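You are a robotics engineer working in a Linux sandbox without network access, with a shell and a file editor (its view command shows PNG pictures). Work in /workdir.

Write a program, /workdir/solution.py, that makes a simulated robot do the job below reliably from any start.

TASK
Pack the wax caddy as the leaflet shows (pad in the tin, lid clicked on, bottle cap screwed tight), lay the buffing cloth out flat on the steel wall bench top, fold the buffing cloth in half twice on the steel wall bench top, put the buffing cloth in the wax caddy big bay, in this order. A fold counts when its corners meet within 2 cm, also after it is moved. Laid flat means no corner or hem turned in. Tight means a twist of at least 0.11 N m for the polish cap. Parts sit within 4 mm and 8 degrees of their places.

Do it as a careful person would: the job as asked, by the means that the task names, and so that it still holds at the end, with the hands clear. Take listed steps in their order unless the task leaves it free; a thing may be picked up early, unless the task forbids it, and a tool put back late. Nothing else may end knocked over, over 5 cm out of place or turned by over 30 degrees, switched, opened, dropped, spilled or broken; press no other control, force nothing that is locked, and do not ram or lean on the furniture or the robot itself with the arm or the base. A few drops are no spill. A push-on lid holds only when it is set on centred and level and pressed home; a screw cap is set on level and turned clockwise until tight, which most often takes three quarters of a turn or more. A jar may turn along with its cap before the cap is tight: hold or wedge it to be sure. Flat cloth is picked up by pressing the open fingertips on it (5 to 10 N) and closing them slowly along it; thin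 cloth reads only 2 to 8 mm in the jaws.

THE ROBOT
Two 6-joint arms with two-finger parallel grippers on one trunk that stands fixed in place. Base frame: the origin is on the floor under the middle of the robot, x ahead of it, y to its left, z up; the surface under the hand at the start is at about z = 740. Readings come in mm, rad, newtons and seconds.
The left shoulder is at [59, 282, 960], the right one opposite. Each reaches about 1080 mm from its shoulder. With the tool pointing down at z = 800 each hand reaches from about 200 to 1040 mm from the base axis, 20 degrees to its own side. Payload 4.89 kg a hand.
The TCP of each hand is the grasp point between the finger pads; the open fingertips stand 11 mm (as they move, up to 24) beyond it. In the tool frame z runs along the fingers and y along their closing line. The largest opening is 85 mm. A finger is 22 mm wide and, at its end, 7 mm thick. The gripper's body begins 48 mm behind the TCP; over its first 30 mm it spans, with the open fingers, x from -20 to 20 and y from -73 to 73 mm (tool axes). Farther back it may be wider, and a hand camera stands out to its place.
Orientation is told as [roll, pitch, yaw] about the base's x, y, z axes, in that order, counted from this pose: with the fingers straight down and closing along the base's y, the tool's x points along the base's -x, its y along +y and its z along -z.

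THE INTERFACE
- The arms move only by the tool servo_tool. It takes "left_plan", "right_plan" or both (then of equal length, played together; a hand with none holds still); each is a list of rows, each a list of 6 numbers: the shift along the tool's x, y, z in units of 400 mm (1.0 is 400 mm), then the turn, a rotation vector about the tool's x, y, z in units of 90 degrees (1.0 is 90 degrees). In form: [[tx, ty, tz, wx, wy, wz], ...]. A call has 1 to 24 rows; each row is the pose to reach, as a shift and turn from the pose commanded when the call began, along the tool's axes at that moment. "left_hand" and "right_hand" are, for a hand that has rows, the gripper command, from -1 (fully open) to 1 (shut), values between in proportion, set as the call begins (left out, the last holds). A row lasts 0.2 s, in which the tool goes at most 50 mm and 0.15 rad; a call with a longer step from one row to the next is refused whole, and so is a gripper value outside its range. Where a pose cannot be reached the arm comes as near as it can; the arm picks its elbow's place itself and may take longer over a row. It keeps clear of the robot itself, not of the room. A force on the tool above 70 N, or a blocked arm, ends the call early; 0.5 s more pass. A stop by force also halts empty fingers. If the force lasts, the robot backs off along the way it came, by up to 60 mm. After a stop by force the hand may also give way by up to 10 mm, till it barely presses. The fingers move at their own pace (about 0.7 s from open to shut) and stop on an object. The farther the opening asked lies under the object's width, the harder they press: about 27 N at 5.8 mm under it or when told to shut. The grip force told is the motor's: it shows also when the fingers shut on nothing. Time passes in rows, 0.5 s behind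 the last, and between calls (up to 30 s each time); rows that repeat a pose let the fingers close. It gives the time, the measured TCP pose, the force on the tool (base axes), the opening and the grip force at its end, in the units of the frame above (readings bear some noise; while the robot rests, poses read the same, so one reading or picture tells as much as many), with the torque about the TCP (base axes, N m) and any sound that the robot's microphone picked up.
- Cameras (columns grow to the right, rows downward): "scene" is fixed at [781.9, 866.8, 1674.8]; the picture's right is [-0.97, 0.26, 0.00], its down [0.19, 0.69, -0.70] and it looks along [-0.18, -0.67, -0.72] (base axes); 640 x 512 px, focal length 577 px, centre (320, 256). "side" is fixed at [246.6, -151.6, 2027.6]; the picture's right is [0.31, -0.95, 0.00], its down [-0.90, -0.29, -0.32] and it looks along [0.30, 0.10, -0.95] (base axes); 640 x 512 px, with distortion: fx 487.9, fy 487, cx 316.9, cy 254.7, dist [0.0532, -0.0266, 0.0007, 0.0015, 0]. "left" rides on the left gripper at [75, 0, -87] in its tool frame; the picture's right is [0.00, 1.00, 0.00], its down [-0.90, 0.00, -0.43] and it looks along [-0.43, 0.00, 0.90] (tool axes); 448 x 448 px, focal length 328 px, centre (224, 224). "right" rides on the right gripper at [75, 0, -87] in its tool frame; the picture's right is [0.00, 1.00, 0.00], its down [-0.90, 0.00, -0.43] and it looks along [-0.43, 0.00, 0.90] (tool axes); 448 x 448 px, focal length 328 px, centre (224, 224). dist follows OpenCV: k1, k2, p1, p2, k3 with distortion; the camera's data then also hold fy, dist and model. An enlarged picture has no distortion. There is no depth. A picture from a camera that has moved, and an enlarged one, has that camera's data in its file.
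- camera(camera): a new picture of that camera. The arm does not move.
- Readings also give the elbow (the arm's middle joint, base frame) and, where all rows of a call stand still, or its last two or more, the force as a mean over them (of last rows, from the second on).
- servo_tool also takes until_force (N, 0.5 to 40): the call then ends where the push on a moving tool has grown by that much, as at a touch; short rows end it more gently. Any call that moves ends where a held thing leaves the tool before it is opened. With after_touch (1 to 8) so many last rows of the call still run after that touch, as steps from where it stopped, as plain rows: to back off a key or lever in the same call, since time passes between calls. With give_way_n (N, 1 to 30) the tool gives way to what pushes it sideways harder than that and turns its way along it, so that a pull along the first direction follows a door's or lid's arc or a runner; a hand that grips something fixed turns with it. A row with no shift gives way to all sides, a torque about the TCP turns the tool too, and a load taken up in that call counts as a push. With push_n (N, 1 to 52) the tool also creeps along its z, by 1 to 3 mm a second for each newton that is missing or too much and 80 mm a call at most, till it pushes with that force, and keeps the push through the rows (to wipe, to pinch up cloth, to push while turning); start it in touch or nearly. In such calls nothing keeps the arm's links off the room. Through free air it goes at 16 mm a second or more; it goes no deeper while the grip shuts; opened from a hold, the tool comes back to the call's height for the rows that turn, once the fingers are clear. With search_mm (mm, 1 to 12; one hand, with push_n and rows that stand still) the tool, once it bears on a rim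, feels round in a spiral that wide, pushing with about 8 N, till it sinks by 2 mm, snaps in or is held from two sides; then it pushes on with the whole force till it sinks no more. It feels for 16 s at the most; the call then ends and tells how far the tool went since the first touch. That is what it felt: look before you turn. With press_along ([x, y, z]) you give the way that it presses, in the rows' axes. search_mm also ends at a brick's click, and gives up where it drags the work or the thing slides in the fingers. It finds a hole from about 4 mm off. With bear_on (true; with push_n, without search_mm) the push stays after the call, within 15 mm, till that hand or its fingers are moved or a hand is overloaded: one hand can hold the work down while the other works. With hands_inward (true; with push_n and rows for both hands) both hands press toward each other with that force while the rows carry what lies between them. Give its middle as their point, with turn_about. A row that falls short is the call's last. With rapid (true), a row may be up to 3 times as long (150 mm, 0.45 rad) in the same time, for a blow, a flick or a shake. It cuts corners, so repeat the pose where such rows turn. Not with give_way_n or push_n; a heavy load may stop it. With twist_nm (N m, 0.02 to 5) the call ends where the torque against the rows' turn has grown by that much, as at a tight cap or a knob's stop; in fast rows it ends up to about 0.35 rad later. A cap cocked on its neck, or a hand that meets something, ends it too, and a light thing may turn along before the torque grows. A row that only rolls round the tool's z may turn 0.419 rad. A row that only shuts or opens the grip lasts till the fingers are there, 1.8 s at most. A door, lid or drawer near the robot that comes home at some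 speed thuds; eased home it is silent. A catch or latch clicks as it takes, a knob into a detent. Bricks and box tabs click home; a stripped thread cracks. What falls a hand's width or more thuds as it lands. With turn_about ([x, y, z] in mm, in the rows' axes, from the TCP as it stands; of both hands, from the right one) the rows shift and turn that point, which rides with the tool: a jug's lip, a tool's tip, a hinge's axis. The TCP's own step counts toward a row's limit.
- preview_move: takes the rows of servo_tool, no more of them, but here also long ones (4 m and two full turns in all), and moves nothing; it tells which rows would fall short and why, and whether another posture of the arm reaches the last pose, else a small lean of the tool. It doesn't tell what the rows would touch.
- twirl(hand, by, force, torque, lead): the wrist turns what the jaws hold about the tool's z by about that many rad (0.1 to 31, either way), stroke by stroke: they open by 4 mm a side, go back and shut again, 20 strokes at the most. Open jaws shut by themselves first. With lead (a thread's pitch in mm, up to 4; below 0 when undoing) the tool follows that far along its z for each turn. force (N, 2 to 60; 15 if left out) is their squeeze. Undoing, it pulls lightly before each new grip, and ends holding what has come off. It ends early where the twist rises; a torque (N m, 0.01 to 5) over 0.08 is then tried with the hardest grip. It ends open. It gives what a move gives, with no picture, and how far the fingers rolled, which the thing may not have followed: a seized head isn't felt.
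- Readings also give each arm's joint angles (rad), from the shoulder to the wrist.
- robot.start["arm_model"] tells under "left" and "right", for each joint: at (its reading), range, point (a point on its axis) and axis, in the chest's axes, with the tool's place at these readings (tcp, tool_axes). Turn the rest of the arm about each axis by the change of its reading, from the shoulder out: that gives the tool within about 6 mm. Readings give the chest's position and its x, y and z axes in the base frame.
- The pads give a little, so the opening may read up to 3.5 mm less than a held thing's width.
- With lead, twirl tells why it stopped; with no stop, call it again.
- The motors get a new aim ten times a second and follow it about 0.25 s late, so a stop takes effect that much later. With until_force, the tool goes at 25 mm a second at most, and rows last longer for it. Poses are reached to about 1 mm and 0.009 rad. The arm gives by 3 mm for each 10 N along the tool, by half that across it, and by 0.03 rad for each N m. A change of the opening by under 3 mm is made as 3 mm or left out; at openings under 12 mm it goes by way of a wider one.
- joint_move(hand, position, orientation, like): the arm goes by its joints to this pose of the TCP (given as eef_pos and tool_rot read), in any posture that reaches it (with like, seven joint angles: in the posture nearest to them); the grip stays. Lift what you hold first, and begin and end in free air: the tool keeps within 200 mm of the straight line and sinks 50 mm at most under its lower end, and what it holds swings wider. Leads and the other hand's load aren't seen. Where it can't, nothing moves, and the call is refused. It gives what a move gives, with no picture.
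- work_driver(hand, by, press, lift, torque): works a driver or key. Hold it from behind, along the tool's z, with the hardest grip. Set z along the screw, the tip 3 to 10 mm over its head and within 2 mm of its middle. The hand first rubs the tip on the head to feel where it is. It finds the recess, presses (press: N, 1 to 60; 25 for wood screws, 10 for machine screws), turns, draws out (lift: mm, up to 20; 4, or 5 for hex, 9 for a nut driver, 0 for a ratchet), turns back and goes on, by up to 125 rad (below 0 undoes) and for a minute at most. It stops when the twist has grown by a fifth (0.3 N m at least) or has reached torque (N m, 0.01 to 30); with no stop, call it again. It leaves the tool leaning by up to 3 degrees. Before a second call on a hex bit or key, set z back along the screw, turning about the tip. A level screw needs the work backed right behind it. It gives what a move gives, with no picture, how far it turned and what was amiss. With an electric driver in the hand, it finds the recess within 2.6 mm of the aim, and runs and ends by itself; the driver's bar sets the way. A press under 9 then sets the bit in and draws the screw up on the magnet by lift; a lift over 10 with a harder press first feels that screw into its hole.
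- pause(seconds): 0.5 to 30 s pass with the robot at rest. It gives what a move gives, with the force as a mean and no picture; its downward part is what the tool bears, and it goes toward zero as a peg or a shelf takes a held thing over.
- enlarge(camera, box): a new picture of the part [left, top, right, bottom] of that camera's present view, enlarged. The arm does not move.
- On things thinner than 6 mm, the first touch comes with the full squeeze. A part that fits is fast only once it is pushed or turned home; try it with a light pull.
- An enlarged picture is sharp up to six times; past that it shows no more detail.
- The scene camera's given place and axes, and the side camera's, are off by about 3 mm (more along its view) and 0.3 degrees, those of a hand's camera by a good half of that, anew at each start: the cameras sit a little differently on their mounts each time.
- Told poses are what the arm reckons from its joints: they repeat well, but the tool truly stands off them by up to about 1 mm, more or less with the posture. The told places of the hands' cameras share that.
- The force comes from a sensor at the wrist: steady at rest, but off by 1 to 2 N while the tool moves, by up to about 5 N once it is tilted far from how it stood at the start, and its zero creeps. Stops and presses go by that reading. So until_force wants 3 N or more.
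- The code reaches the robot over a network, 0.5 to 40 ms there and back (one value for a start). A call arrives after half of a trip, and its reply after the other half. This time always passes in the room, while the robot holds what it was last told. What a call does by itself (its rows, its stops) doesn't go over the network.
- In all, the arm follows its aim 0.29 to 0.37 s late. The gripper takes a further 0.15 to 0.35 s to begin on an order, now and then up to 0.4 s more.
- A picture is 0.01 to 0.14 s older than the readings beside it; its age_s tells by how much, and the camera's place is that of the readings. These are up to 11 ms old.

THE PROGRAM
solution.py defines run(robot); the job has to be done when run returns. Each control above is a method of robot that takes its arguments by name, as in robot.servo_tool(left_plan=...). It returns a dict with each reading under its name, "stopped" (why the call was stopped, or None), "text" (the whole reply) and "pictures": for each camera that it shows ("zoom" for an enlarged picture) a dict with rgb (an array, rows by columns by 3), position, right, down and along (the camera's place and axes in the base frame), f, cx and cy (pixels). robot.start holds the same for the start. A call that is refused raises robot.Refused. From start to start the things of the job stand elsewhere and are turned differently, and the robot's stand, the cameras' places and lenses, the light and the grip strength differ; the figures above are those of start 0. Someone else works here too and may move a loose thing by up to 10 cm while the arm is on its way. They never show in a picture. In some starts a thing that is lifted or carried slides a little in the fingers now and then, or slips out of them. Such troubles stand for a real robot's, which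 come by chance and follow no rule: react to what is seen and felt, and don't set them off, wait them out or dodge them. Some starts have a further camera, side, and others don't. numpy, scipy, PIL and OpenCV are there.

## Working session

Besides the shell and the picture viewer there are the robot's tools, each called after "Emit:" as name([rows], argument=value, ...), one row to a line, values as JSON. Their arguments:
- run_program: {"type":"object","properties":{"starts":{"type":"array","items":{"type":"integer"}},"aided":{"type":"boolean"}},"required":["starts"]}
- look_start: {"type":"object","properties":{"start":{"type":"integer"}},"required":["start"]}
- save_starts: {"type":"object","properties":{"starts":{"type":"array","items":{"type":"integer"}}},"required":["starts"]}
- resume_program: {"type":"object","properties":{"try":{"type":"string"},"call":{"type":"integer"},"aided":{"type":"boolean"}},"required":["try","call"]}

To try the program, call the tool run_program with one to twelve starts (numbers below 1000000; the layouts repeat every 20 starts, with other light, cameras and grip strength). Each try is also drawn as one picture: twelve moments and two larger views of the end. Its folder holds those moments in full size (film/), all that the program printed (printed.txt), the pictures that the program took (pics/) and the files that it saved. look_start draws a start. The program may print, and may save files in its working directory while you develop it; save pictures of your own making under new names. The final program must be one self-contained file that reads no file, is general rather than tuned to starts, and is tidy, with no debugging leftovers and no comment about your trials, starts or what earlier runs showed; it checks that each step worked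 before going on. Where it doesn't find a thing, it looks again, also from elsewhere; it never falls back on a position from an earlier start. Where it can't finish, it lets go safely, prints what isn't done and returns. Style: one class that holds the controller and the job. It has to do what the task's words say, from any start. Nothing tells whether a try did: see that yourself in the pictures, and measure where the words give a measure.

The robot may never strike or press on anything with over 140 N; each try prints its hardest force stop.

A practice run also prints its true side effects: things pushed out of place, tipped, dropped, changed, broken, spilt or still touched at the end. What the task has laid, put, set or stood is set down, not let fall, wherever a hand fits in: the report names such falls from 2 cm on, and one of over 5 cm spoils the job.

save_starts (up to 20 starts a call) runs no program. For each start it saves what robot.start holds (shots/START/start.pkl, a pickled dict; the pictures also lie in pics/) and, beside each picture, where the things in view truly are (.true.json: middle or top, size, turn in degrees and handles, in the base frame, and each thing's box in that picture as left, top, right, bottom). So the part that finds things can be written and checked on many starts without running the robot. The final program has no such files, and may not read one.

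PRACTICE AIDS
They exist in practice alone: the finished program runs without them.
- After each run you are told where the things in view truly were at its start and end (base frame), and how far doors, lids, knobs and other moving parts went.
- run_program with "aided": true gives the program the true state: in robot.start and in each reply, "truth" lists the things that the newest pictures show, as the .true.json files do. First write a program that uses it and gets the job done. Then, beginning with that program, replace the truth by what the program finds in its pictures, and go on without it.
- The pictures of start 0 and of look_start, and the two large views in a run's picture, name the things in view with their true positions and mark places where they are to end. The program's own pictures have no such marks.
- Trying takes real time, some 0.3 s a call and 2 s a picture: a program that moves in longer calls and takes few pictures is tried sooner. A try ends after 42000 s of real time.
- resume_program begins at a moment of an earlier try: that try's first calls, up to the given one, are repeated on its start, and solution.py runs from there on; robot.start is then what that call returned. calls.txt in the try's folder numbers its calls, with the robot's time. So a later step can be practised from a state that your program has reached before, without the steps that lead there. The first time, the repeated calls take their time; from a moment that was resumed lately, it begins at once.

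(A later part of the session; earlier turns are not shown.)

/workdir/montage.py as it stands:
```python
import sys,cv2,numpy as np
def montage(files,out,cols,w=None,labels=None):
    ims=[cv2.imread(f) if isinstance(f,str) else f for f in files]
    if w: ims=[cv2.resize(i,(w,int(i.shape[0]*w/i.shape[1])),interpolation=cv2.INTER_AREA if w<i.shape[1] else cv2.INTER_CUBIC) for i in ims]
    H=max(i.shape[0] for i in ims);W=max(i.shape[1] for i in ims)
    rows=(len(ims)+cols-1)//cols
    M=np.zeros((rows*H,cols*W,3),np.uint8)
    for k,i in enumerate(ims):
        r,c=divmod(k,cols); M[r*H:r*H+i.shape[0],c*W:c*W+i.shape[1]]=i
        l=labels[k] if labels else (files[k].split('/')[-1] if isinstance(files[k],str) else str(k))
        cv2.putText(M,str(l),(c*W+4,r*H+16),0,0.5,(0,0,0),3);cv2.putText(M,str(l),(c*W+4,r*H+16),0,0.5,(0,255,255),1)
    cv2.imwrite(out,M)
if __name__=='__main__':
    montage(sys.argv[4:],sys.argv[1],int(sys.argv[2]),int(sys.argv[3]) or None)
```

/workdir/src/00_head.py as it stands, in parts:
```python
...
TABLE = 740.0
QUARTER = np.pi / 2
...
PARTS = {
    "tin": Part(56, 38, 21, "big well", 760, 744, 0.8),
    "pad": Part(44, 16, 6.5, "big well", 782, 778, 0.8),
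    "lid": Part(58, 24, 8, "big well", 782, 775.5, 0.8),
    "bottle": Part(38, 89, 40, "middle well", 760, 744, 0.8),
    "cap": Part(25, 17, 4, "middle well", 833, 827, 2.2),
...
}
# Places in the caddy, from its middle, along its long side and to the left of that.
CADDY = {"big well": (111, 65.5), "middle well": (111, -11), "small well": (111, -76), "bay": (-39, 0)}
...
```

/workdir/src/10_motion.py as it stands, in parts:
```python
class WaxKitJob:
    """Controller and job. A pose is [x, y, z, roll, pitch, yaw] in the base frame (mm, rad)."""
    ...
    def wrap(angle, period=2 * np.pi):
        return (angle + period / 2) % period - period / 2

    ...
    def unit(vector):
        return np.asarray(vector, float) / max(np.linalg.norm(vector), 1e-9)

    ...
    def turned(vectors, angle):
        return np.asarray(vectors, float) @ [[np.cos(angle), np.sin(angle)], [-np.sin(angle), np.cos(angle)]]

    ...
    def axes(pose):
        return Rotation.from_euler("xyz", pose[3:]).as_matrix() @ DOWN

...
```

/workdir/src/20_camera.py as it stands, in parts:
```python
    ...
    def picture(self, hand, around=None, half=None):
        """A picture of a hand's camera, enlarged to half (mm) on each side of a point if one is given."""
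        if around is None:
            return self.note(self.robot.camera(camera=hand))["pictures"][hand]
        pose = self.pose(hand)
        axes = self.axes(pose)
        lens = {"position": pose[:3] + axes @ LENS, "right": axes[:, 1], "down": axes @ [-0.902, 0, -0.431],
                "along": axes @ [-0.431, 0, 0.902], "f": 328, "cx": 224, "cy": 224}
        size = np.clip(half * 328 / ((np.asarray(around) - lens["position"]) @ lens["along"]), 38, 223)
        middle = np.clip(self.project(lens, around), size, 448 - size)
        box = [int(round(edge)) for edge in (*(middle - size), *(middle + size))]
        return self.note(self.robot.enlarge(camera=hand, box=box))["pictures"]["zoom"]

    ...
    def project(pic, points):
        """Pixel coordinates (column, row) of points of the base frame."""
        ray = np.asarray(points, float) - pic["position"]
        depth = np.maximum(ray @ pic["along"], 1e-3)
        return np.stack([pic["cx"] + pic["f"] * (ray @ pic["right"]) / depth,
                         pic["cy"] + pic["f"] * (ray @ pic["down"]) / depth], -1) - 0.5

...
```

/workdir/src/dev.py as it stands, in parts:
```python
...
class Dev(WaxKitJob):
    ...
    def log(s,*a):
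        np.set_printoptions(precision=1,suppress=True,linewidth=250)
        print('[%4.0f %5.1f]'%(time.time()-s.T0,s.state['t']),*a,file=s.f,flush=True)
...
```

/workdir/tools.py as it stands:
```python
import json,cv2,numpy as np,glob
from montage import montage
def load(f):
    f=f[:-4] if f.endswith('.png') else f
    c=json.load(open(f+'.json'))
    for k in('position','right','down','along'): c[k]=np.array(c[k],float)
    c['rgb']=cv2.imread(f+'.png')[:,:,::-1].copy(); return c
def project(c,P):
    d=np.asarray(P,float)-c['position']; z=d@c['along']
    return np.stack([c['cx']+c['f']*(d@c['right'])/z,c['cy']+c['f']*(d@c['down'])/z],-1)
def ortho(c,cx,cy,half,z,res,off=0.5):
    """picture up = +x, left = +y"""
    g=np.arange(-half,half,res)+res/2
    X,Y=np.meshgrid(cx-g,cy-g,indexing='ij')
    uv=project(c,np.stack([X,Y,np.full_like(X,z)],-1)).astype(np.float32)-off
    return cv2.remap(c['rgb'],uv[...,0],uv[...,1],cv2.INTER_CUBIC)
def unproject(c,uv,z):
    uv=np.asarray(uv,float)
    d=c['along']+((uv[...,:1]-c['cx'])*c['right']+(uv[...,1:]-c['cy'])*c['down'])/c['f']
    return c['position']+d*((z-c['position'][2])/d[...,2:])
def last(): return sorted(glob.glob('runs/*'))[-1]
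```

View /workdir/m1.png

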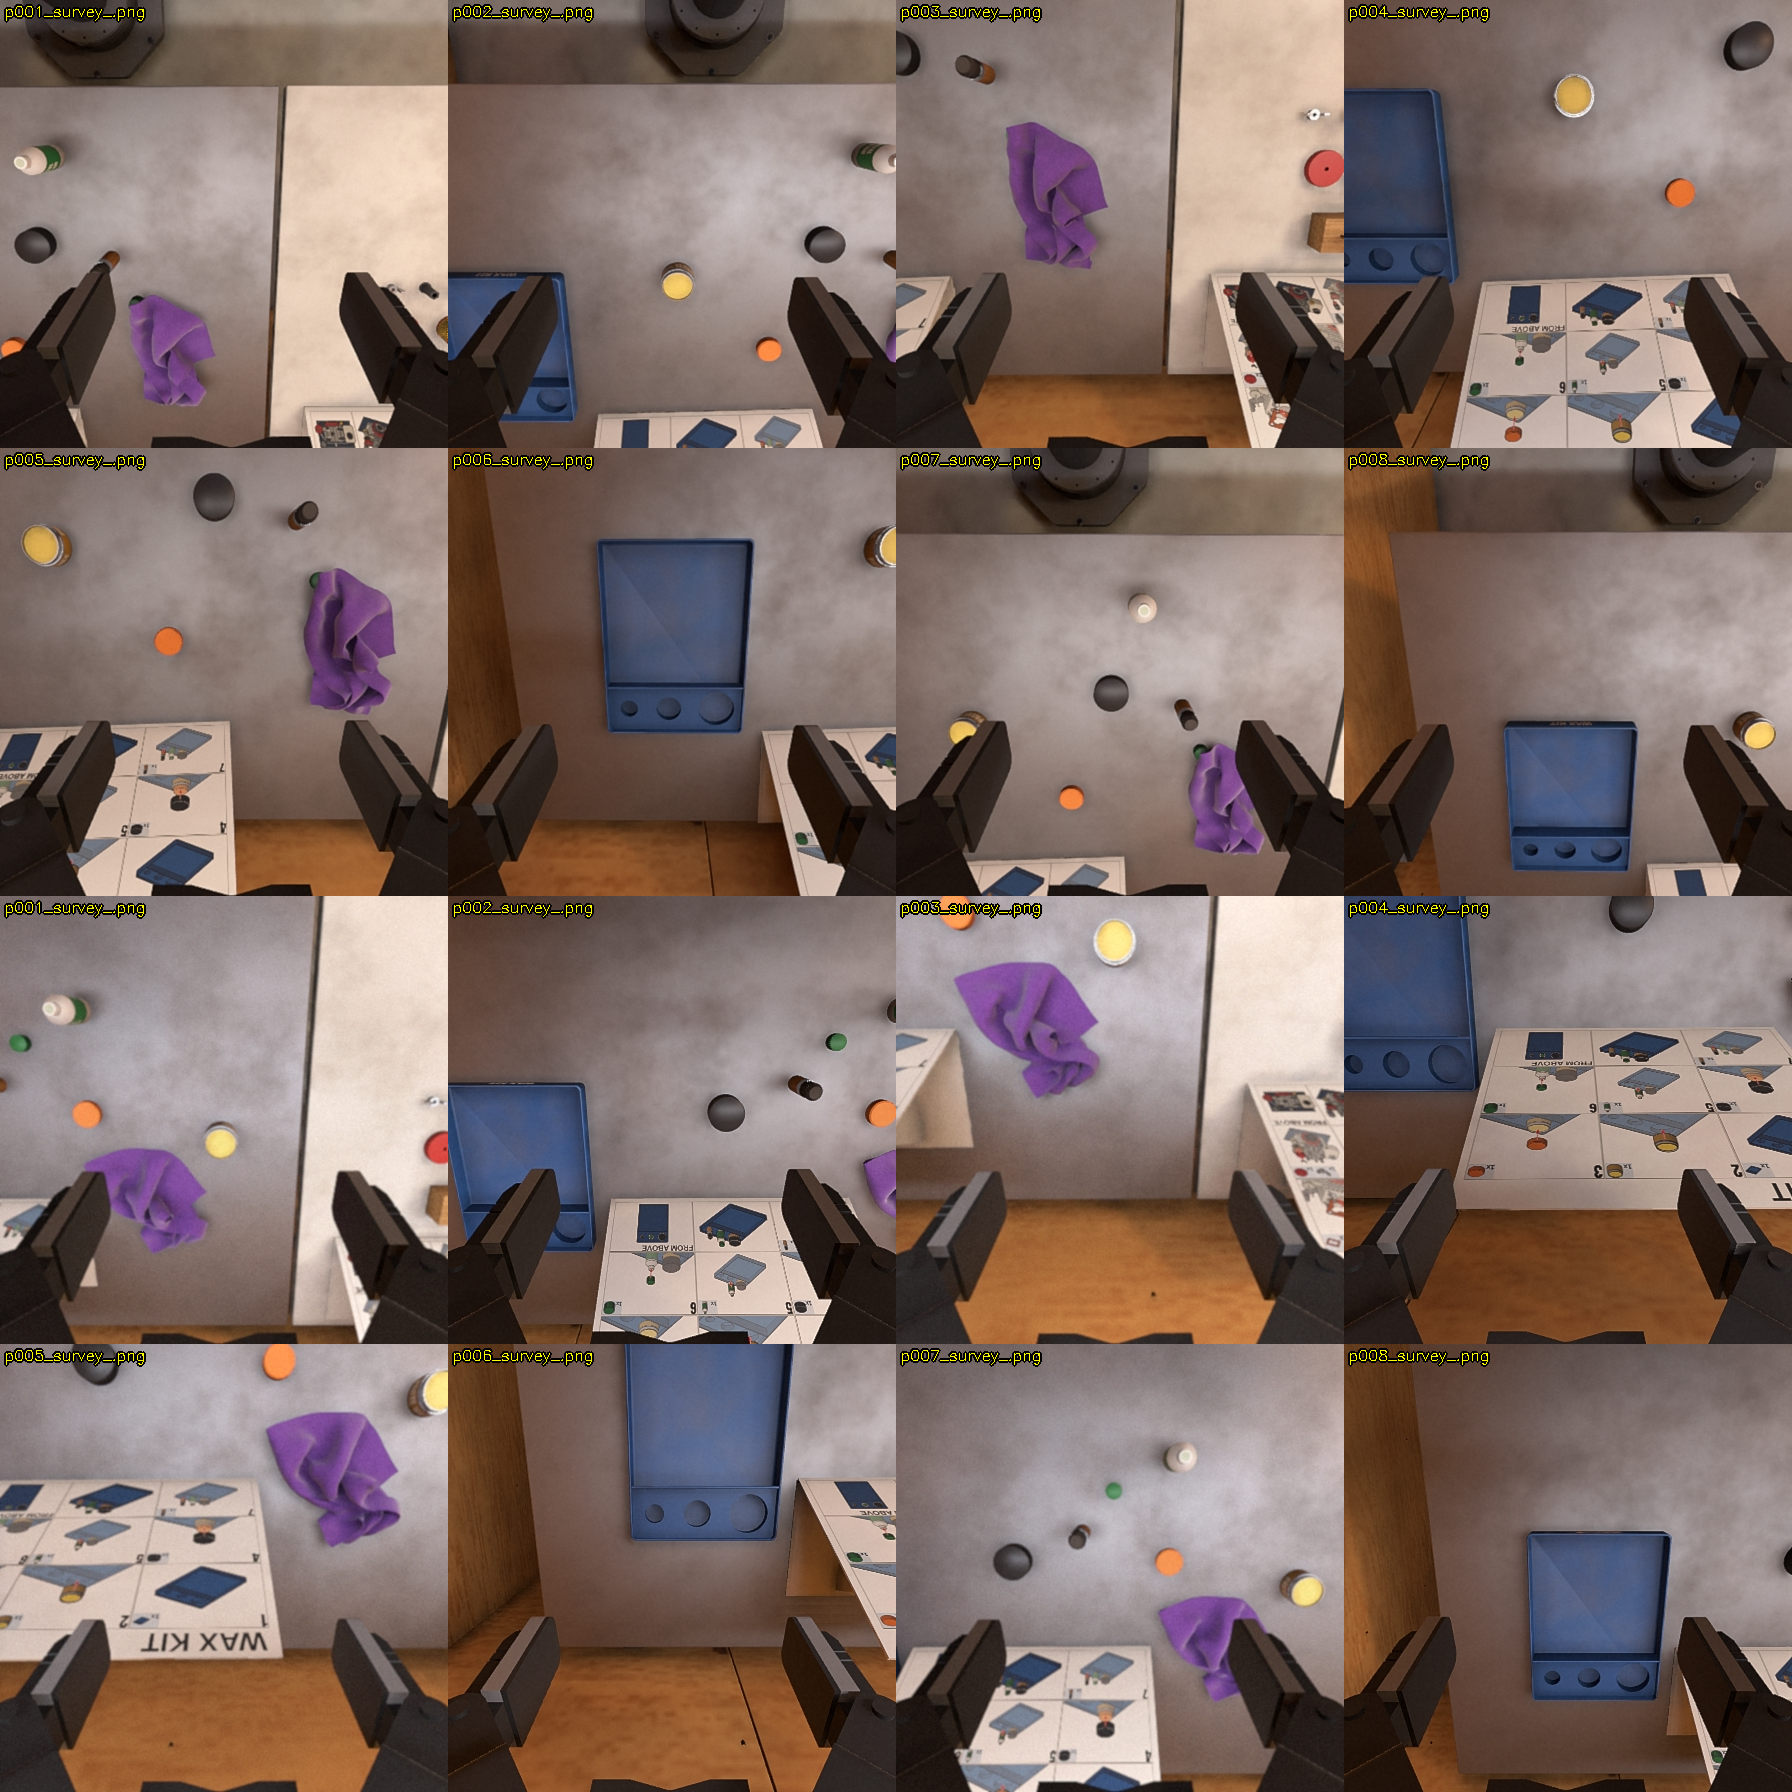

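```bash
cd /workdir && python3 - <<'E'
import glob
from montage import montage
L=[];lab=[]
for k in (20,22,27,34,38,31):
    fs=sorted(glob.glob(f'runs/018_start{k}/p*_centre_*.png')+glob.glob(f'runs/018_start{k}/p*_check_*.png'))
    seen={}
    import json
    for f in fs:
        d=json.load(open(f[:-3]+'json')); key=f.split('_',2)[2][:-4]+str(int(d['around'][2])); seen.setdefault(key,f)
    if k==34: continue
    for key in 'centre_tin778 centre_pad756 centre_lid764 centre_bottle829 centre_cap757 centre_brush816 centre_bigwell760 centre_middlewell760 centre_smallwell760 centre_tin782'.split():
        L.append(seen[key]); lab.append(f'{k} {key[7:]}')
    if k in (20,22,38):
        R=[f for f in fs if 'check' in f or 'centre_bottle' in f and json.load(open(f[:-3]+'json'))['around'][2]>830 or 'centre_tin' in f and json.load(open(f[:-3]+'json'))['around'][2]>780]
        R=(R+R)[:10]; L+=R; lab+=[r.split('_',2)[2][:-4] for r in R]
montage(L,'m1.png',10,196,lab)
E
```

```text
(no output)
```

View /workdir/m1.png

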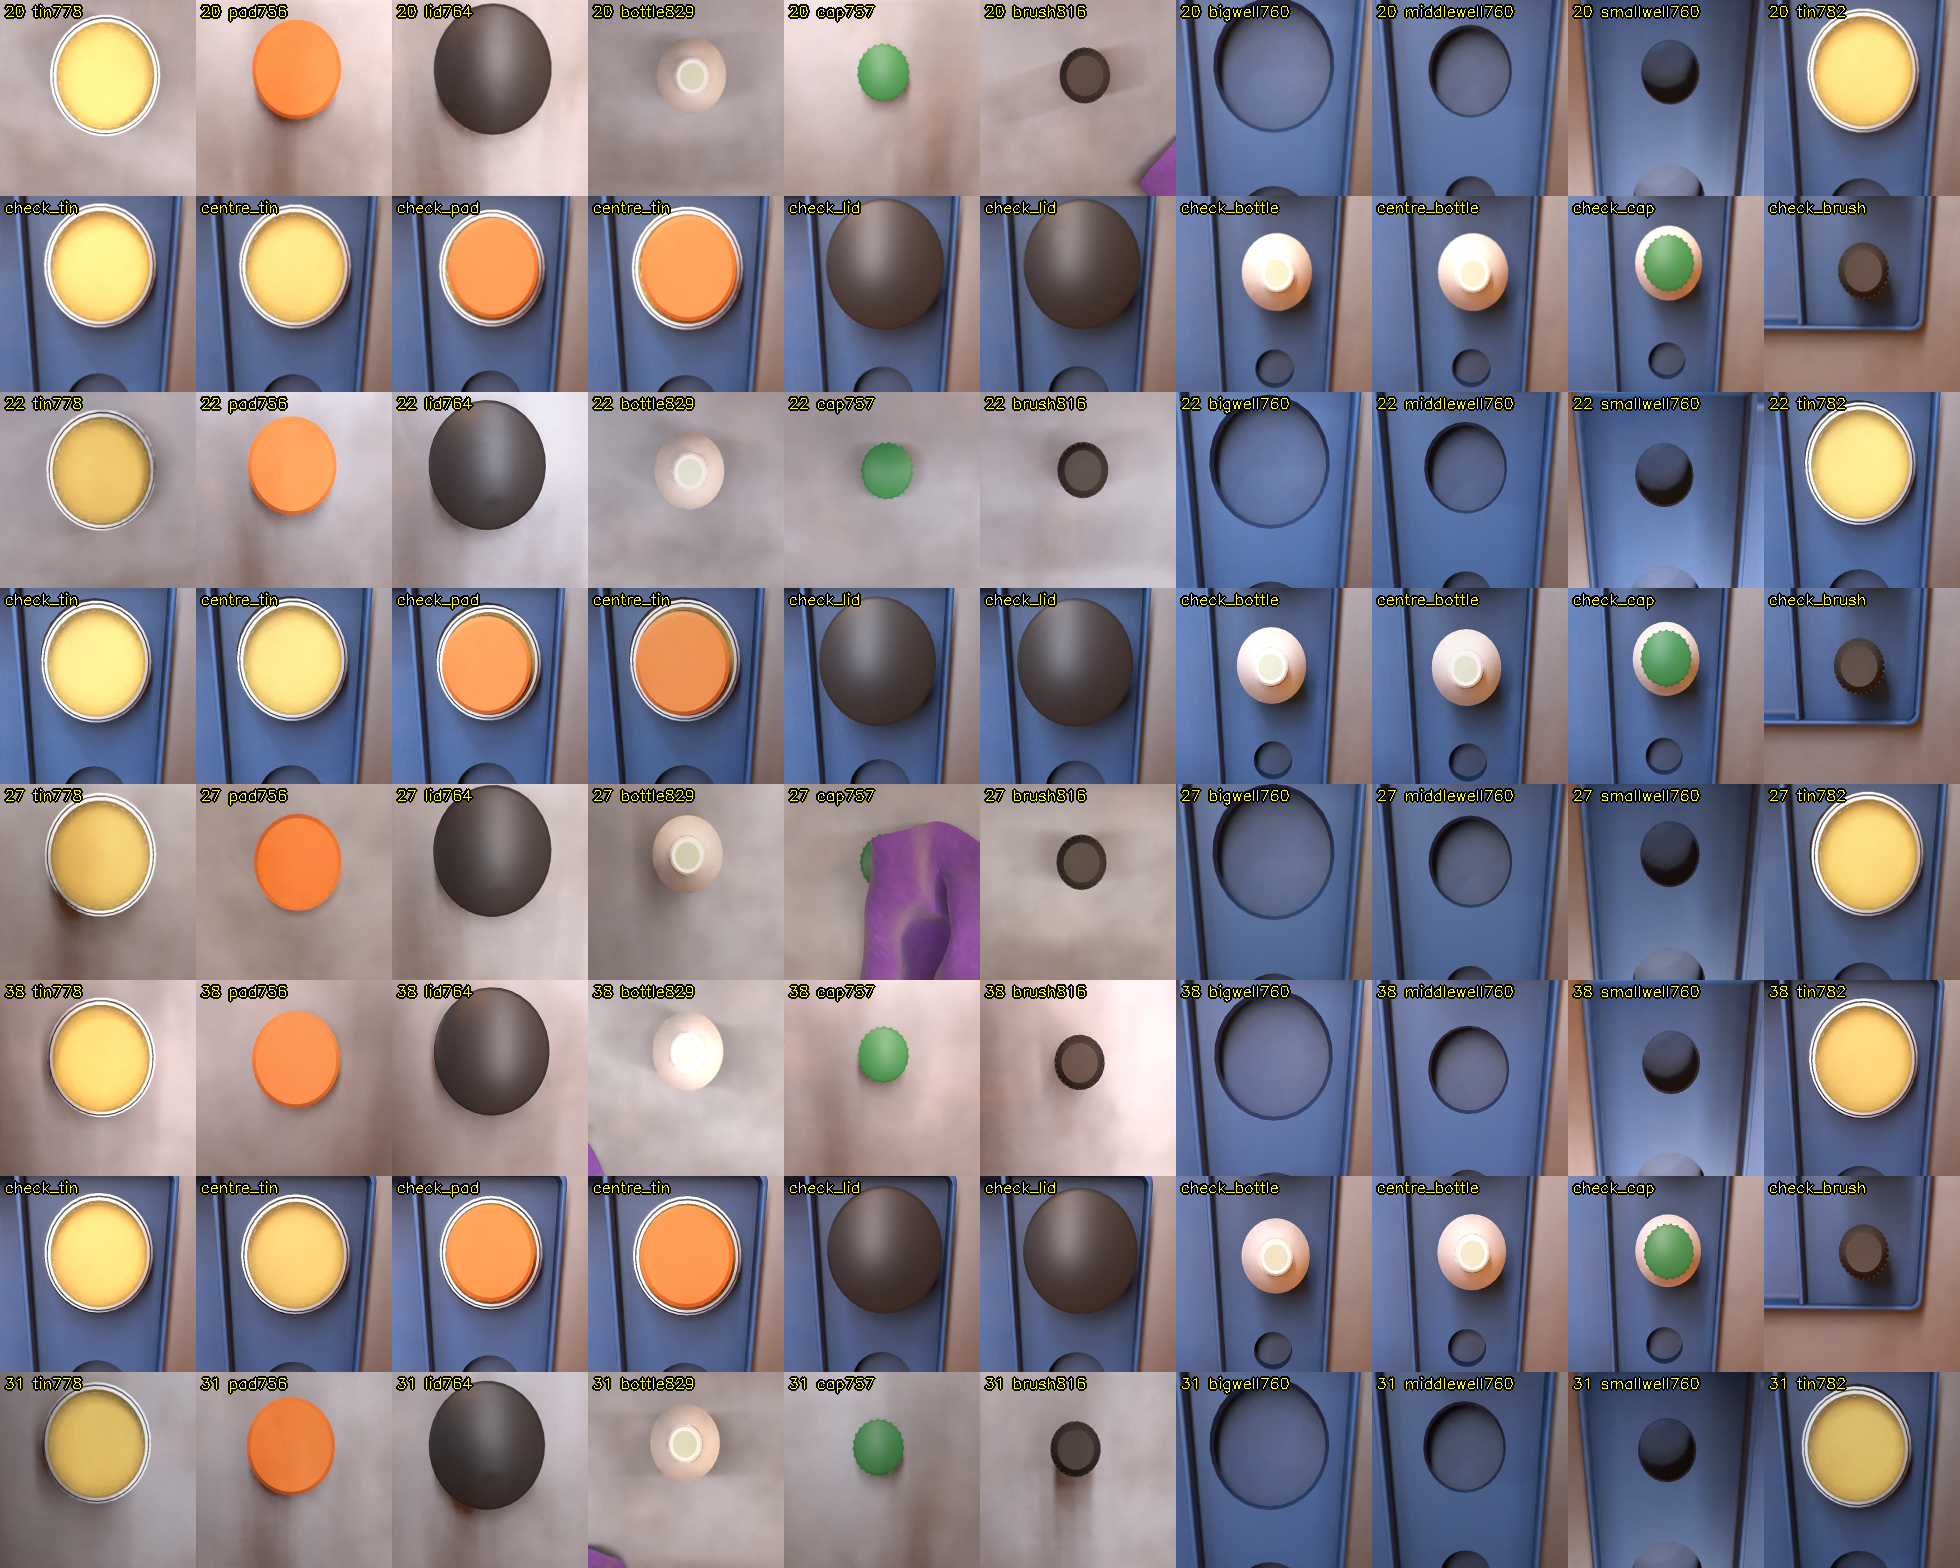

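```bash
cd /workdir && cat >> src/20_camera.py <<'E'

    @staticmethod
    def grid(low, high, pitch):
        return np.moveaxis(np.mgrid[low[0]:high[0]:pitch, low[1]:high[1]:pitch], 0, -1)

    def sample(self, pic, points, z):
        """The colours at these points of the level z; NaN where the picture does not show them."""
        pixels = self.project(pic, np.concatenate([points, np.full((*points.shape[:-1], 1), z)], -1))
        image = pic["rgb"].astype(np.float32)
        if pic["f"] < 329:
            image[262:, :125] = image[262:, 325:] = image[425:] = np.nan
        return cv2.remap(image, pixels.astype(np.float32), None, cv2.INTER_LINEAR, borderValue=[np.nan] * 3)

    @staticmethod
    def tint(colours, name):
        """How clearly colours are of this kind: 0.5 is the border, 0 and 1 are sure."""
        red, green, blue = np.moveaxis(colours, -1, 0)
        top = colours.max(-1) + 10
        excess = {
            "yellow": lambda: np.minimum(np.minimum(red, green) - blue - 0.18 * top, green - 0.7 * red) / top,
            "orange": lambda: np.minimum(red - blue - 0.45 * top, 0.75 * red - green) / top,
            "green": lambda: (green - np.maximum(red, blue)) / top - 0.08,
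            "blue": lambda: np.minimum(blue - red - 0.2 * top, green - red) / top,
            "purple": lambda: (np.minimum(red, blue) - green) / (colours.mean(-1) + 10) - 0.17,
            "dark": lambda: np.minimum((150 - top) / 400, np.minimum(red - green, red - blue) / top + 0.15),
            "white": lambda: np.minimum((top - 150) / 400, 0.42 - np.ptp(colours, axis=-1) / top),
        }[name]()
        return np.clip(0.5 + 5 * excess, 0, 1)

    @staticmethod
    def mean_seen(layers, fewest=1):
        """The mean over the views that show a point; 0 where too few of them do."""
        seen = np.isfinite(layers).sum(0)
        return np.nansum(layers, 0) / np.maximum(seen, 1) * (seen >= fewest)

    @staticmethod
    def outline(mask):
        """The border of the largest patch of a mask, as array indices."""
        borders = cv2.findContours(mask.astype(np.uint8), cv2.RETR_EXTERNAL, cv2.CHAIN_APPROX_NONE)[0]
        return max(borders, key=cv2.contourArea)[:, 0, ::-1] if borders else np.zeros((0, 2), int)
E
cat > src/30_scene.py <<'E'

    # ------------------------------------------------- finding the parts and the caddy

    @staticmethod
    def roundness(colours, radius):
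        """For each point of a plan, how much of the circle round it (radius in cells) is an edge."""
        shade = cv2.GaussianBlur(np.log(colours + 25), (0, 0), 0.8)
        along_x, along_y = np.gradient(shade, axis=(0, 1))
        strength = (along_x ** 2 + along_y ** 2).sum(-1) + 0.004
        fields = [(along_x ** 2 - along_y ** 2).sum(-1) / strength, 2 * (along_x * along_y).sum(-1) / strength]
        x, y = np.mgrid[-int(radius + 4):int(radius + 4) + 1, -int(radius + 4):int(radius + 4) + 1]
        ring = np.exp(-(np.hypot(x, y) - radius) ** 2 / 2)
        kernels = [ring * wave(2 * np.arctan2(y, x)) / ring.sum() for wave in (np.cos, np.sin)]
        return sum(cv2.filter2D(np.nan_to_num(field), -1, kernel) for field, kernel in zip(fields, kernels))

    def likeness(self, pic, name, points, z, pitch):
        """For each point, how well the circle of this thing, seen at height z, fits there."""
        radius, colour = CIRCLES[name][:2]
        colours = self.sample(pic, points, z)
        size = 2 * int(0.55 * radius / pitch) + 1
        inside = cv2.blur(np.nan_to_num(self.tint(colours, colour)), (size, size))
        hidden = cv2.blur(np.isnan(colours[..., 0]).astype(np.float32), (2 * size, 2 * size)) > 0.12
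        return np.where(hidden, np.nan, self.roundness(colours, radius / pitch) * inside)

    def find_part(self, views, name, low, high):
        """Where several views agree that the part stands, or None."""
        points = self.grid(low, high, 1.5)
        z = TABLE + PARTS[name].height - CIRCLES[name][2]
        score = self.mean_seen([self.likeness(pic, name, points, z, 1.5) for pic in views], 2)
        for other, xy in self.loose.items():
            if other != name:
                score[np.linalg.norm(points - xy, axis=-1) < PARTS[other].width / 2 + 12] = 0
        back = self.turned(self.unit(self.leaflet[1] - self.leaflet[0]), -QUARTER)
        score[((points - self.leaflet[0]) @ back > 0) & (points[..., 1] < self.leaflet[1, 1] + 20)] = 0
        self.last = score, points  # dev
        return points.reshape(-1, 2)[score.argmax()] if score.max() > 0.22 else None

    def find_caddy(self, views):
        points = self.grid((300, -750), (1050, 50), 2.0)
        blue = self.mean_seen([self.tint(self.sample(pic, points, 770), "blue") for pic in views])
        border = points[tuple(self.outline(cv2.blur(blue, (3, 3)) > 0.6).T)]
        if len(border) < 300:
            return False
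        middle, sides, angle = cv2.minAreaRect(border.astype(np.float32))
        self.last = sides  # dev
        angle = self.wrap(np.radians(angle) + QUARTER * (sides[0] < sides[1]), np.pi)
        if np.abs(np.sort(sides) - (222, 300)).max() > 14:
            return False
        self.caddy = {name: middle + self.turned(place, angle) for name, place in CADDY.items()}
        return True

    def find_leaflet(self, views):
        """The lower edge of the leaflet: a line 420 mm long on the bench, brighter behind than before."""
        best = 0.3
        for angle in np.radians(np.arange(-16, 17, 2)):
            points = self.turned(self.grid((-230, -600), (230, 600), 3.0), angle) + (800, 0)
            shades = [np.log(self.sample(pic, points, TABLE + 1)[..., 2] + 25) for pic in views]
            steps = [np.tanh(8 * (np.roll(shade, -2, 0) - np.roll(shade, 2, 0))) for shade in shades]
            score = cv2.blur(self.mean_seen(steps), (140, 2))[4:-4, 70:-70]
            if score.max() > best:
                best, middle = score.max(), points[4:-4, 70:-70].reshape(-1, 2)[score.argmax()]
                self.leaflet = middle + self.turned([[0, -210], [0, 210]], angle)
        self.last = best  # dev
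        return best > 0.3

    def find_heap(self, views):
        points = self.grid((200, -600), (1050, 700), 2.0)
        purple = self.mean_seen([self.tint(self.sample(pic, points, TABLE + 10), "purple") for pic in views])
        border = points[tuple(self.outline(purple > 0.4).T)]
        if len(border) > 100:
            self.cloth = border
        return len(border) > 100

    def fit_circle(self, pic, name, xy, z):
        """The middle and radius of the thing's circle near xy in a close picture, or None."""
        radius = CIRCLES[name][0]
        points = self.grid(xy - radius - 22, xy + radius + 22, 0.7)
        score = np.nan_to_num(self.likeness(pic, name, points, z, 0.7))
        score[np.linalg.norm(points - xy, axis=-1) > 16] = 0
        self.last = score.max()  # dev
        if score.max() < 0.15:
            return None
        circle = np.array([*points.reshape(-1, 2)[score.argmax()], radius])
        rays = np.stack([wave(np.linspace(0, 2 * np.pi, 120, endpoint=False)) for wave in (np.cos, np.sin)], -1)
        for band in (1.8, 1.0):
            radii = circle[2] + np.arange(-band - 0.6, band + 0.6, 0.1)
            shade = np.log(self.sample(pic, circle[:2] + rays[:, None] * radii[:, None], z) + 25)
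            slope = np.linalg.norm(ndimage.gaussian_filter(shade, (0.7, 1.5, 0), (0, 1, 0)), axis=-1)[:, 6:-6]
            seen = np.isfinite(slope).all(1)
            edge = circle[:2] + rays[seen] * radii[6:-6][slope[seen].argmax(1), None]
            circle = least_squares(lambda c: np.linalg.norm(edge - c[:2], axis=1) - c[2], circle,
                                   loss="cauchy", f_scale=0.2).x
        return circle
E
python3 - <<'E'
p='/workdir/src/00_head.py'; s=open(p).read()
s=s.replace("# Places in the caddy,","""# What a thing shows from above: a circle's radius, the colour in it, and its depth under the top.
CIRCLES = {
    "tin": (26.5, "yellow", 0), "pad": (22, "orange", 0), "lid": (29, "dark", 0), "bottle": (18.5, "white", 19),
    "cap": (12.3, "green", 0), "brush": (13, "dark", 6),
    "big well": (29, "blue", 0), "middle well": (20, "blue", 0), "small well": (14, "blue", 0),
}
# Places in the caddy,""")
open(p,'w').write(s)
E
cat > off.py <<'E'
"""offline harness"""
import glob,json,sys,numpy as np,cv2,types,time
from tools import load,montage
ns={}; exec(''.join(open(f).read() for f in sorted(glob.glob('/workdir/src/[0-8]*.py'))),ns); globals().update({k:v for k,v in ns.items() if k[0]!='_'})
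TRUE={'tin':'paste wax tin','pad':'applicator pad','lid':'wax tin lid','bottle':'polish bottle','cap':'polish cap','brush':'detail brush'}
def job():
    s=WaxKitJob(types.SimpleNamespace(start={})); s.log=s.say=lambda *a,**k:None; return s
np.set_printoptions(precision=2,suppress=True,linewidth=200)
E
cat > t_survey.py <<'E'
from off import *
for d in sorted(glob.glob(sys.argv[1] if len(sys.argv)>1 else 'runs/018_*')):
    V=[load(f) for f in sorted(glob.glob(d+'/p*_survey_*.png'))[:8]]; T=V[-1]['known']; s=job(); t0=time.time()
    ok=s.find_caddy(V); o=f"{d[-2:]} cad {ok} {np.round(s.last)} {np.round(s.caddy['big well']-np.array(T['wax caddy']['centre'][:2])-[111,65.5]) if ok else ''}"
    s.find_leaflet(V); L=T['leaflet']; a=np.radians(L['yaw']+90); tr=np.array(L['centre'][:2])+s.turned([[-96.5,-210],[-96.5,210]],a)
    o+=f" leaf {s.last:.2f} {np.round(s.leaflet-tr).ravel().astype(int)} heap {s.find_heap(V)}"
    for n in ('tin','pad','lid','bottle','brush','cap'):
        xy=s.find_part(V,n,(240,-560),(920,620)); sc,P=s.last; t=np.array(T[TRUE[n]]['centre'][:2]); near=np.linalg.norm(P-t,axis=-1)<12
        if xy is not None: s.loose[n]=xy
        o+=f" | {n[:3]} {sc[near].max():.2f}/{sc[~near].max():.2f} {np.linalg.norm(xy-t) if xy is not None else -1:.0f}"
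    print(o,'%.1f'%(time.time()-t0))
E
python3 t_survey.py
```

```text
20 cad True [222. 299.] [-3.  1.] leaf 0.84 [ 7  3 -1  4] heap True | tin 0.60/0.27 5 | pad 0.72/0.19 2 | lid 0.72/0.30 4 | bot 0.42/0.19 5 | bru 0.69/0.26 4 | cap 0.63/0.12 2 9.8
22 cad True [222. 300.] [ 2. -1.] leaf 0.88 [ 3  4 10  4] heap True | tin 0.60/0.22 1 | pad 0.69/0.15 2 | lid 0.66/0.29 2 | bot 0.35/0.16 3 | bru 0.68/0.27 2 | cap 0.66/0.11 3 10.3
25 cad True [225. 299.] [-1.  3.] leaf 0.91 [2 6 2 6] heap True | tin 0.67/0.24 4 | pad 0.78/0.26 2 | lid 0.79/0.28 2 | bot 0.49/0.16 3 | bru 0.65/0.20 3 | cap 0.72/0.17 2 9.1
27 cad True [220. 298.] [-1.  6.] leaf 0.97 [4 2 4 2] heap True | tin 0.60/0.29 5 | pad 0.79/0.27 3 | lid 0.67/0.29 3 | bot 0.44/0.19 2 | bru 0.63/0.19 2 | cap 0.11/0.06 -1 10.4
29 cad True [220. 298.] [-3. -2.] leaf 0.69 [1 3 1 3] heap True | tin 0.49/0.25 1 | pad 0.70/0.17 2 | lid 0.66/0.32 3 | bot 0.56/0.16 4 | bru 0.52/0.27 1 | cap 0.74/0.07 3 10.7
31 cad True [300. 220.] [-2.  0.] leaf 0.82 [3 1 3 1] heap True | tin 0.53/0.31 3 | pad 0.74/0.23 2 | lid 0.73/0.35 3 | bot 0.45/0.17 1 | bru 0.64/0.24 2 | cap 0.71/0.09 2 10.5
32 cad True [220. 300.] [-4.  0.] leaf 0.70 [0 1 7 1] heap True | tin 0.43/0.20 4 | pad 0.75/0.19 2 | lid 0.66/0.23 2 | bot 0.44/0.16 1 | bru 0.56/0.22 2 | cap 0.72/0.10 1 8.7
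33 cad True [222. 298.] [-3.  3.] leaf 0.81 [4 2 4 2] heap True | tin 0.58/0.20 3 | pad 0.60/0.10 1 | lid 0.68/0.26 0 | bot 0.40/0.16 3 | bru 0.53/0.22 0 | cap 0.70/0.09 1 8.0
34 cad True [298. 220.] [-3. -2.] leaf 0.58 [295 369 339 367] heap True | tin 0.52/0.30 6 | pad 0.72/0.27 2 | lid 0.71/0.21 1 | bot 0.41/0.19 4 | bru 0.60/0.31 2 | cap 0.60/0.18 2 8.9
35 cad True [222. 303.] [-4. -3.] leaf 0.89 [4 2 4 2] heap True | tin 0.53/0.21 3 | pad 0.76/0.18 1 | lid 0.75/0.23 0 | bot 0.44/0.18 1 | bru 0.59/0.21 2 | cap 0.70/0.13 0 8.9
38 cad True [298. 218.] [-1.  1.] leaf 0.76 [ 224 -466  253 -465] heap True | tin 0.63/0.26 1 | pad 0.68/0.19 0 | lid 0.66/0.23 1 | bot 0.00/0.22 -1 | bru 0.70/0.30 2 | cap 0.65/0.10 1 8.1
39 cad True [300. 223.] [-4.  5.] leaf 0.70 [ 272 -417  250 -416] heap True | tin 0.62/0.24 2 | pad 0.80/0.13 0 | lid 0.76/0.29 2 | bot 0.44/0.24 6 | bru 0.61/0.29 0 | cap 0.65/0.19 3 9.1
```

```bash
cd /workdir && cat > t_fit.py <<'E'
from off import *
import collections
R=collections.defaultdict(list)
for d in sorted(glob.glob(sys.argv[1] if len(sys.argv)>1 else 'runs/018_*')):
    s=job(); cal=[]; err=np.zeros(2)
    for f in sorted(glob.glob(d+'/p*_centre_*.png')+glob.glob(d+'/p*_check_*.png')):
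        v=load(f); name=f.split('_')[-1][:-4].replace('well',' well'); a=np.array(v['around']); T=v['known']; yaw=v['pose'][5]
        z=a[2]-CIRCLES[name][2]; c=s.fit_circle(v,name,a[:2],z)
        if name in CADDY: t=np.array(T['wax caddy']['centre'][:2])+s.turned(CADDY[name],np.radians(T['wax caddy']['yaw']+90))
        else: t=np.array(T[TRUE[name]]['centre'][:2])
        key=name+('*' if name in PARTS and abs(a[2]-740-PARTS[name].height)>1 else '')
        if c is None: print(f,'none',s.last); continue
        if len(cal)<2:
            cal.append(c[:2]); 
            if len(cal)==2: err=s.turned((cal[1]-cal[0])/2,-yaw); print(d[-2:],'lens',err)
            continue
        if v['hand']=='right': R[key].append([*(c[:2]-s.turned(err,yaw)-t),c[2],s.last])
for k,r in R.items(): r=np.array(r); print(k.ljust(12),len(r),'mean',r.mean(0),'sd',r.std(0),'min score %.2f'%r[:,3].min(),'max err %.1f'%np.linalg.norm(r[:,:2],axis=1).max())
E
python3 t_fit.py
```

```text
20 lens [-0.92  0.73]
22 lens [ 0.76 -1.72]
runs/018_start22/p031_centre_tin.png none 0.08302343
25 lens [2.36 0.41]
runs/018_start25/p038_centre_tin.png none 0.013187914
27 lens [-0.57  0.64]
runs/018_start27/p034_centre_tin.png none 0.010442741
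runs/018_start27/p043_centre_cap.png none 0.020585096
runs/018_start27/p047_centre_cap.png none 0.03798659
runs/018_start27/p052_check_cap.png none 0.119350195
29 lens [-1.66 -0.35]
runs/018_start29/p027_centre_tin.png none 0.07978063
31 lens [ 1.17 -1.12]
runs/018_start31/p027_centre_tin.png none 0.009463339
runs/018_start31/p041_centre_bottle.png none 0.010018039
32 lens [-1.24 -1.19]
33 lens [ 2.19 -0.06]
34 lens [ 0.95 -0.31]
35 lens [-1.62 -0.5 ]
38 lens [1.92 0.8 ]
runs/018_start38/p027_centre_tin.png none 0.04999621
39 lens [-0.3  -0.56]
runs/018_start39/p027_centre_tin.png none 0.02342949
tin          17 mean [-0.41 -0.15 25.67  0.51] sd [0.81 1.27 0.29 0.04] min score 0.44 max err 2.1
big well     14 mean [-1.24  2.05 29.08  0.69] sd [0.76 1.45 0.24 0.06] min score 0.59 max err 4.7
tin*         26 mean [-0.77  0.22 26.14  0.71] sd [0.93 1.5  0.27 0.14] min score 0.19 max err 3.2
pad          11 mean [-0.25  0.26 21.66  0.75] sd [0.89 1.25 0.18 0.11] min score 0.52 max err 2.7
pad*         11 mean [-0.19  0.86 23.32  0.74] sd [1.04 1.47 0.45 0.18] min score 0.29 max err 3.7
lid          11 mean [-0.22  0.26 28.51  0.67] sd [0.86 1.2  0.24 0.06] min score 0.54 max err 2.2
lid*         22 mean [-0.16  0.28 28.46  0.59] sd [0.77 1.36 0.27 0.06] min score 0.46 max err 2.8
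bottle       12 mean [-0.28  0.25 18.62  0.39] sd [0.73 1.22 0.14 0.06] min score 0.30 max err 2.4
middle well  12 mean [-1.21  0.88 20.21  0.7 ] sd [0.84 1.38 0.16 0.09] min score 0.53 max err 3.7
bottle*      22 mean [-0.09  0.26 18.69  0.76] sd [0.86 1.31 0.15 0.1 ] min score 0.31 max err 2.5
cap          10 mean [-0.36  0.   12.41  0.77] sd [0.73 1.13 0.08 0.01] min score 0.75 max err 2.0
cap*         10 mean [-0.39  0.06 12.09  0.77] sd [0.88 1.31 0.09 0.01] min score 0.74 max err 2.7
brush        14 mean [-0.35  0.51 12.68  0.82] sd [0.92 1.09 0.13 0.07] min score 0.62 max err 2.3
small well   14 mean [-1.47  1.37 14.23  0.47] sd [0.83 1.42 0.13 0.14] min score 0.23 max err 3.6
brush*       10 mean [-0.28  0.1  12.75  0.65] sd [0.78 1.38 0.09 0.06] min score 0.49 max err 2.6
```

```bash
cd /workdir && cat > t_fit2.py <<'E'
from off import *
for d in sorted(glob.glob(sys.argv[1] if len(sys.argv)>1 else 'runs/018_*')):
    s=job(); cal=[]; R=[];W={}
    for f in sorted(glob.glob(d+'/p*_centre_*.png')+glob.glob(d+'/p*_check_*.png')):
        v=load(f); name=f.split('_')[-1][:-4].replace('well',' well'); a=np.array(v['around']); T=v['known']; yaw=v['pose'][5]
        z=a[2]-CIRCLES[name][2]; c=s.fit_circle(v,name,a[:2],z)
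        if c is None or v['hand']!='right': continue
        if name in CADDY: t=np.array(T['wax caddy']['centre'][:2])+s.turned(CADDY[name],np.radians(T['wax caddy']['yaw']+90))
        else: t=np.array(T[TRUE[name]]['centre'][:2])
        if len(cal)<2: cal.append(c[:2]-t); p=v['pose']; q=v['position']; continue
        if name in PARTS: R.append([*(c[:2]-t),t[1]<-240])
    R=np.array(R); print(d[-2:],'cal',cal[0],cal[1],'bench',R[R[:,2]==0,:2].mean(0),R[R[:,2]==0,:2].std(0),'caddy',R[R[:,2]==1,:2].mean(0),R[R[:,2]==1,:2].std(0))
print(json.load(open(f[:-3]+'json')).keys())
for f in sorted(glob.glob(d+'/p*_centre_*.png'))[:4]:
    v=load(f); p=np.array(v['pose']); A=s.axes(p); print(p,A.T@(v['position']-p[:3]),v.get('age_s'))
E
python3 t_fit2.py
```

```text
20 cal [-2.91 -1.18] [-1.45  0.66] bench [-0.11 -0.29] [0.19 0.27] caddy [-0.5  -0.29] [0.65 0.32]
22 cal [1.58 0.51] [-1.86 -1.  ] bench [-1.09 -1.44] [0.22 0.3 ] caddy [-0.8  -1.33] [0.52 0.53]
25 cal [-2.79  4.41] [-1.95 -0.3 ] bench [-0.49 -1.09] [0.36 0.36] caddy [-0.93 -0.51] [0.34 0.43]
27 cal [-1.41  1.99] [-0.12  3.14] bench [1.04 2.3 ] [0.3  0.18] caddy [0.95 2.53] [0.32 0.24]
29 cal [-0.43 -2.07] [-1.12  1.26] bench [-0.    0.51] [0.34 0.2 ] caddy [-0.17  0.38] [0.53 0.38]
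31 cal [-0.8   3.55] [-3.05  1.22] bench [-2.22  0.03] [0.34 0.23] caddy [-2.44  0.5 ] [0.25 0.33]
32 cal [-1.16 -0.5 ] [-3.54  1.98] bench [-2.35  1.24] [0.44 0.37] caddy [-2.5   1.46] [0.25 0.26]
33 cal [-0.59  2.29] [-0.72 -2.1 ] bench [-0.04 -3.07] [0.2  0.19] caddy [ 0.11 -2.8 ] [0.43 0.47]
34 cal [-1.29  0.27] [-1.92 -1.64] bench [-1.02 -2.68] [0.24 0.24] caddy [nan nan] [nan nan]
35 cal [-0.69 -0.79] [-1.69  2.45] bench [-0.57  2.55] [0.51 0.37] caddy [-0.56  1.63] [0.44 0.42]
38 cal [-1.07  1.93] [ 0.55 -1.89] bench [ 1.93 -2.6 ] [0.26 0.27] caddy [ 1.39 -2.9 ] [0.41 0.29]
39 cal [-0.84  2.86] [-1.95  3.46] bench [-1.74  2.11] [0.47 0.4 ] caddy [-1.15  3.02] [0.37 0.42]
dict_keys(['position', 'right', 'down', 'along', 'f', 'cx', 'cy', 'age_s', 'truth', 'cloth', 'known', 'hand', 'pose', 'opening', 't', 'around'])
[ 742.4  -381.3   874.8    -0.      0.      1.57] [ 73.48   0.21 -87.15] 0.121
[ 740.5  -531.4   872.4     0.      0.     -1.57] [ 76.6   -0.31 -87.2 ] 0.109
[517.5   79.   890.8    0.    -0.    -1.57] [ 76.62  -0.27 -87.45] 0.112
[ 739.8  -389.8   872.6    -0.      0.     -1.57] [ 76.67  -0.28 -86.85] 0.101/workdir/t_fit2.py:12: RuntimeWarning: Mean of empty slice.
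  R=np.array(R); print(d[-2:],'cal',cal[0],cal[1],'bench',R[R[:,2]==0,:2].mean(0),R[R[:,2]==0,:2].std(0),'caddy',R[R[:,2]==1,:2].mean(0),R[R[:,2]==1,:2].std(0))
numpy/_core/_methods.py:136: RuntimeWarning: invalid value encountered in divide
  ret = um.true_divide(
numpy/_core/_methods.py:222: RuntimeWarning: Degrees of freedom <= 0 for slice
  ret = _var(a, axis=axis, dtype=dtype, out=out, ddof=ddof,
numpy/_core/_methods.py:180: RuntimeWarning: invalid value encountered in divide
  arrmean = um.true_divide(arrmean, div, out=arrmean,
numpy/_core/_methods.py:211: RuntimeWarning: invalid value encountered in divide
  ret = um.true_divide(
```

```bash
cd /workdir && python3 - <<'E'
from off import *
L=[]
for k in (34,38,39,20):
    V=[load(f) for f in sorted(glob.glob(f'runs/018_start{k}/p*_survey_*.png'))[:8]]; s=job()
    points=s.grid((-230,-600),(230,600),3.0)+(800,0)
    shades=[np.log(s.sample(pic,points,741)[...,2]+25) for pic in V]
    steps=[np.tanh(8*(np.roll(a,-2,0)-np.roll(a,2,0))) for a in shades]
    L.append(cv2.cvtColor((s.mean_seen(steps)*127+128).astype(np.uint8),8)); L.append(cv2.cvtColor((np.isfinite(steps).sum(0)*40).astype(np.uint8),8))
montage(L,'m1.png',2,700)
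# pre-grasp check
import collections; R=collections.defaultdict(list)
for f in sorted(glob.glob('runs/018_*/p*_between*.png')):
    v=load(f); v['f']=329.01; n=f.split('_')[-1][:-4]; s=job(); xy=np.array(v['pose'][:2]); c=s.fit_circle(v,n,xy,740+PARTS[n].height-CIRCLES[n][2])
    R[n].append((round(float(s.last),2),None if c is None else round(float(np.linalg.norm(c[:2]-xy)))))
for n,r in R.items(): print(n,r)
E
```

```text
tin [(0.41, 7), (0.65, 5), (0.42, 4), (0.63, 4), (0.65, 4), (0.61, 4), (0.6, 4), (0.01, None), (0.47, 6), (0.68, 6), (0.62, 4), (0.57, 7), (0.6, 2), (0.46, 5), (0.57, 3), (0.6, 3), (0.56, 3), (0.57, 3), (0.65, 8), (0.48, 3), (0.42, 9)]
pad [(0.8, 1), (0.79, 0), (0.83, 0), (0.7, 3), (0.74, 3), (0.82, 3), (0.79, 2), (0.78, 3), (0.81, 4), (0.82, 2), (0.7, 1), (0.8, 3), (0.75, 1), (0.76, 5)]
lid [(0.77, 2), (0.78, 2), (0.52, 2), (0.83, 2), (0.74, 1), (0.73, 3), (0.73, 4), (0.54, 1), (0.77, 4), (0.59, 2), (0.54, 6)]
bottle [(0.2, 5), (0.55, 3), (0.2, 4), (0.52, 2), (0.3, 3), (0.39, 4), (0.45, 3), (0.31, 5), (0.57, 4), (0.29, 4), (0.54, 5), (0.43, 4), (0.47, 6), (0.42, 2), (0.55, 6), (0.37, 4), (0.59, 1), (0.52, 6)]
cap [(0.74, 2), (0.8, 1), (0.75, 1), (0.79, 2), (0.28, 8), (0.0, None), (0.73, 2), (0.77, 1), (0.73, 2), (0.8, 4), (0.78, 1), (0.73, 2), (0.77, 3), (0.73, 3), (0.67, 1), (0.74, 4)]
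brush [(0.65, 4), (0.62, 2), (0.59, 3), (0.57, 2), (0.59, 2), (0.58, 0), (0.57, 1), (0.59, 1), (0.57, 1), (0.59, 1), (0.59, 1), (0.55, 1), (0.58, 1), (0.6, 0), (0.61, 4), (0.62, 1), (0.57, 3), (0.59, 1), (0.58, 4), (0.56, 4), (0.58, 5)]
```

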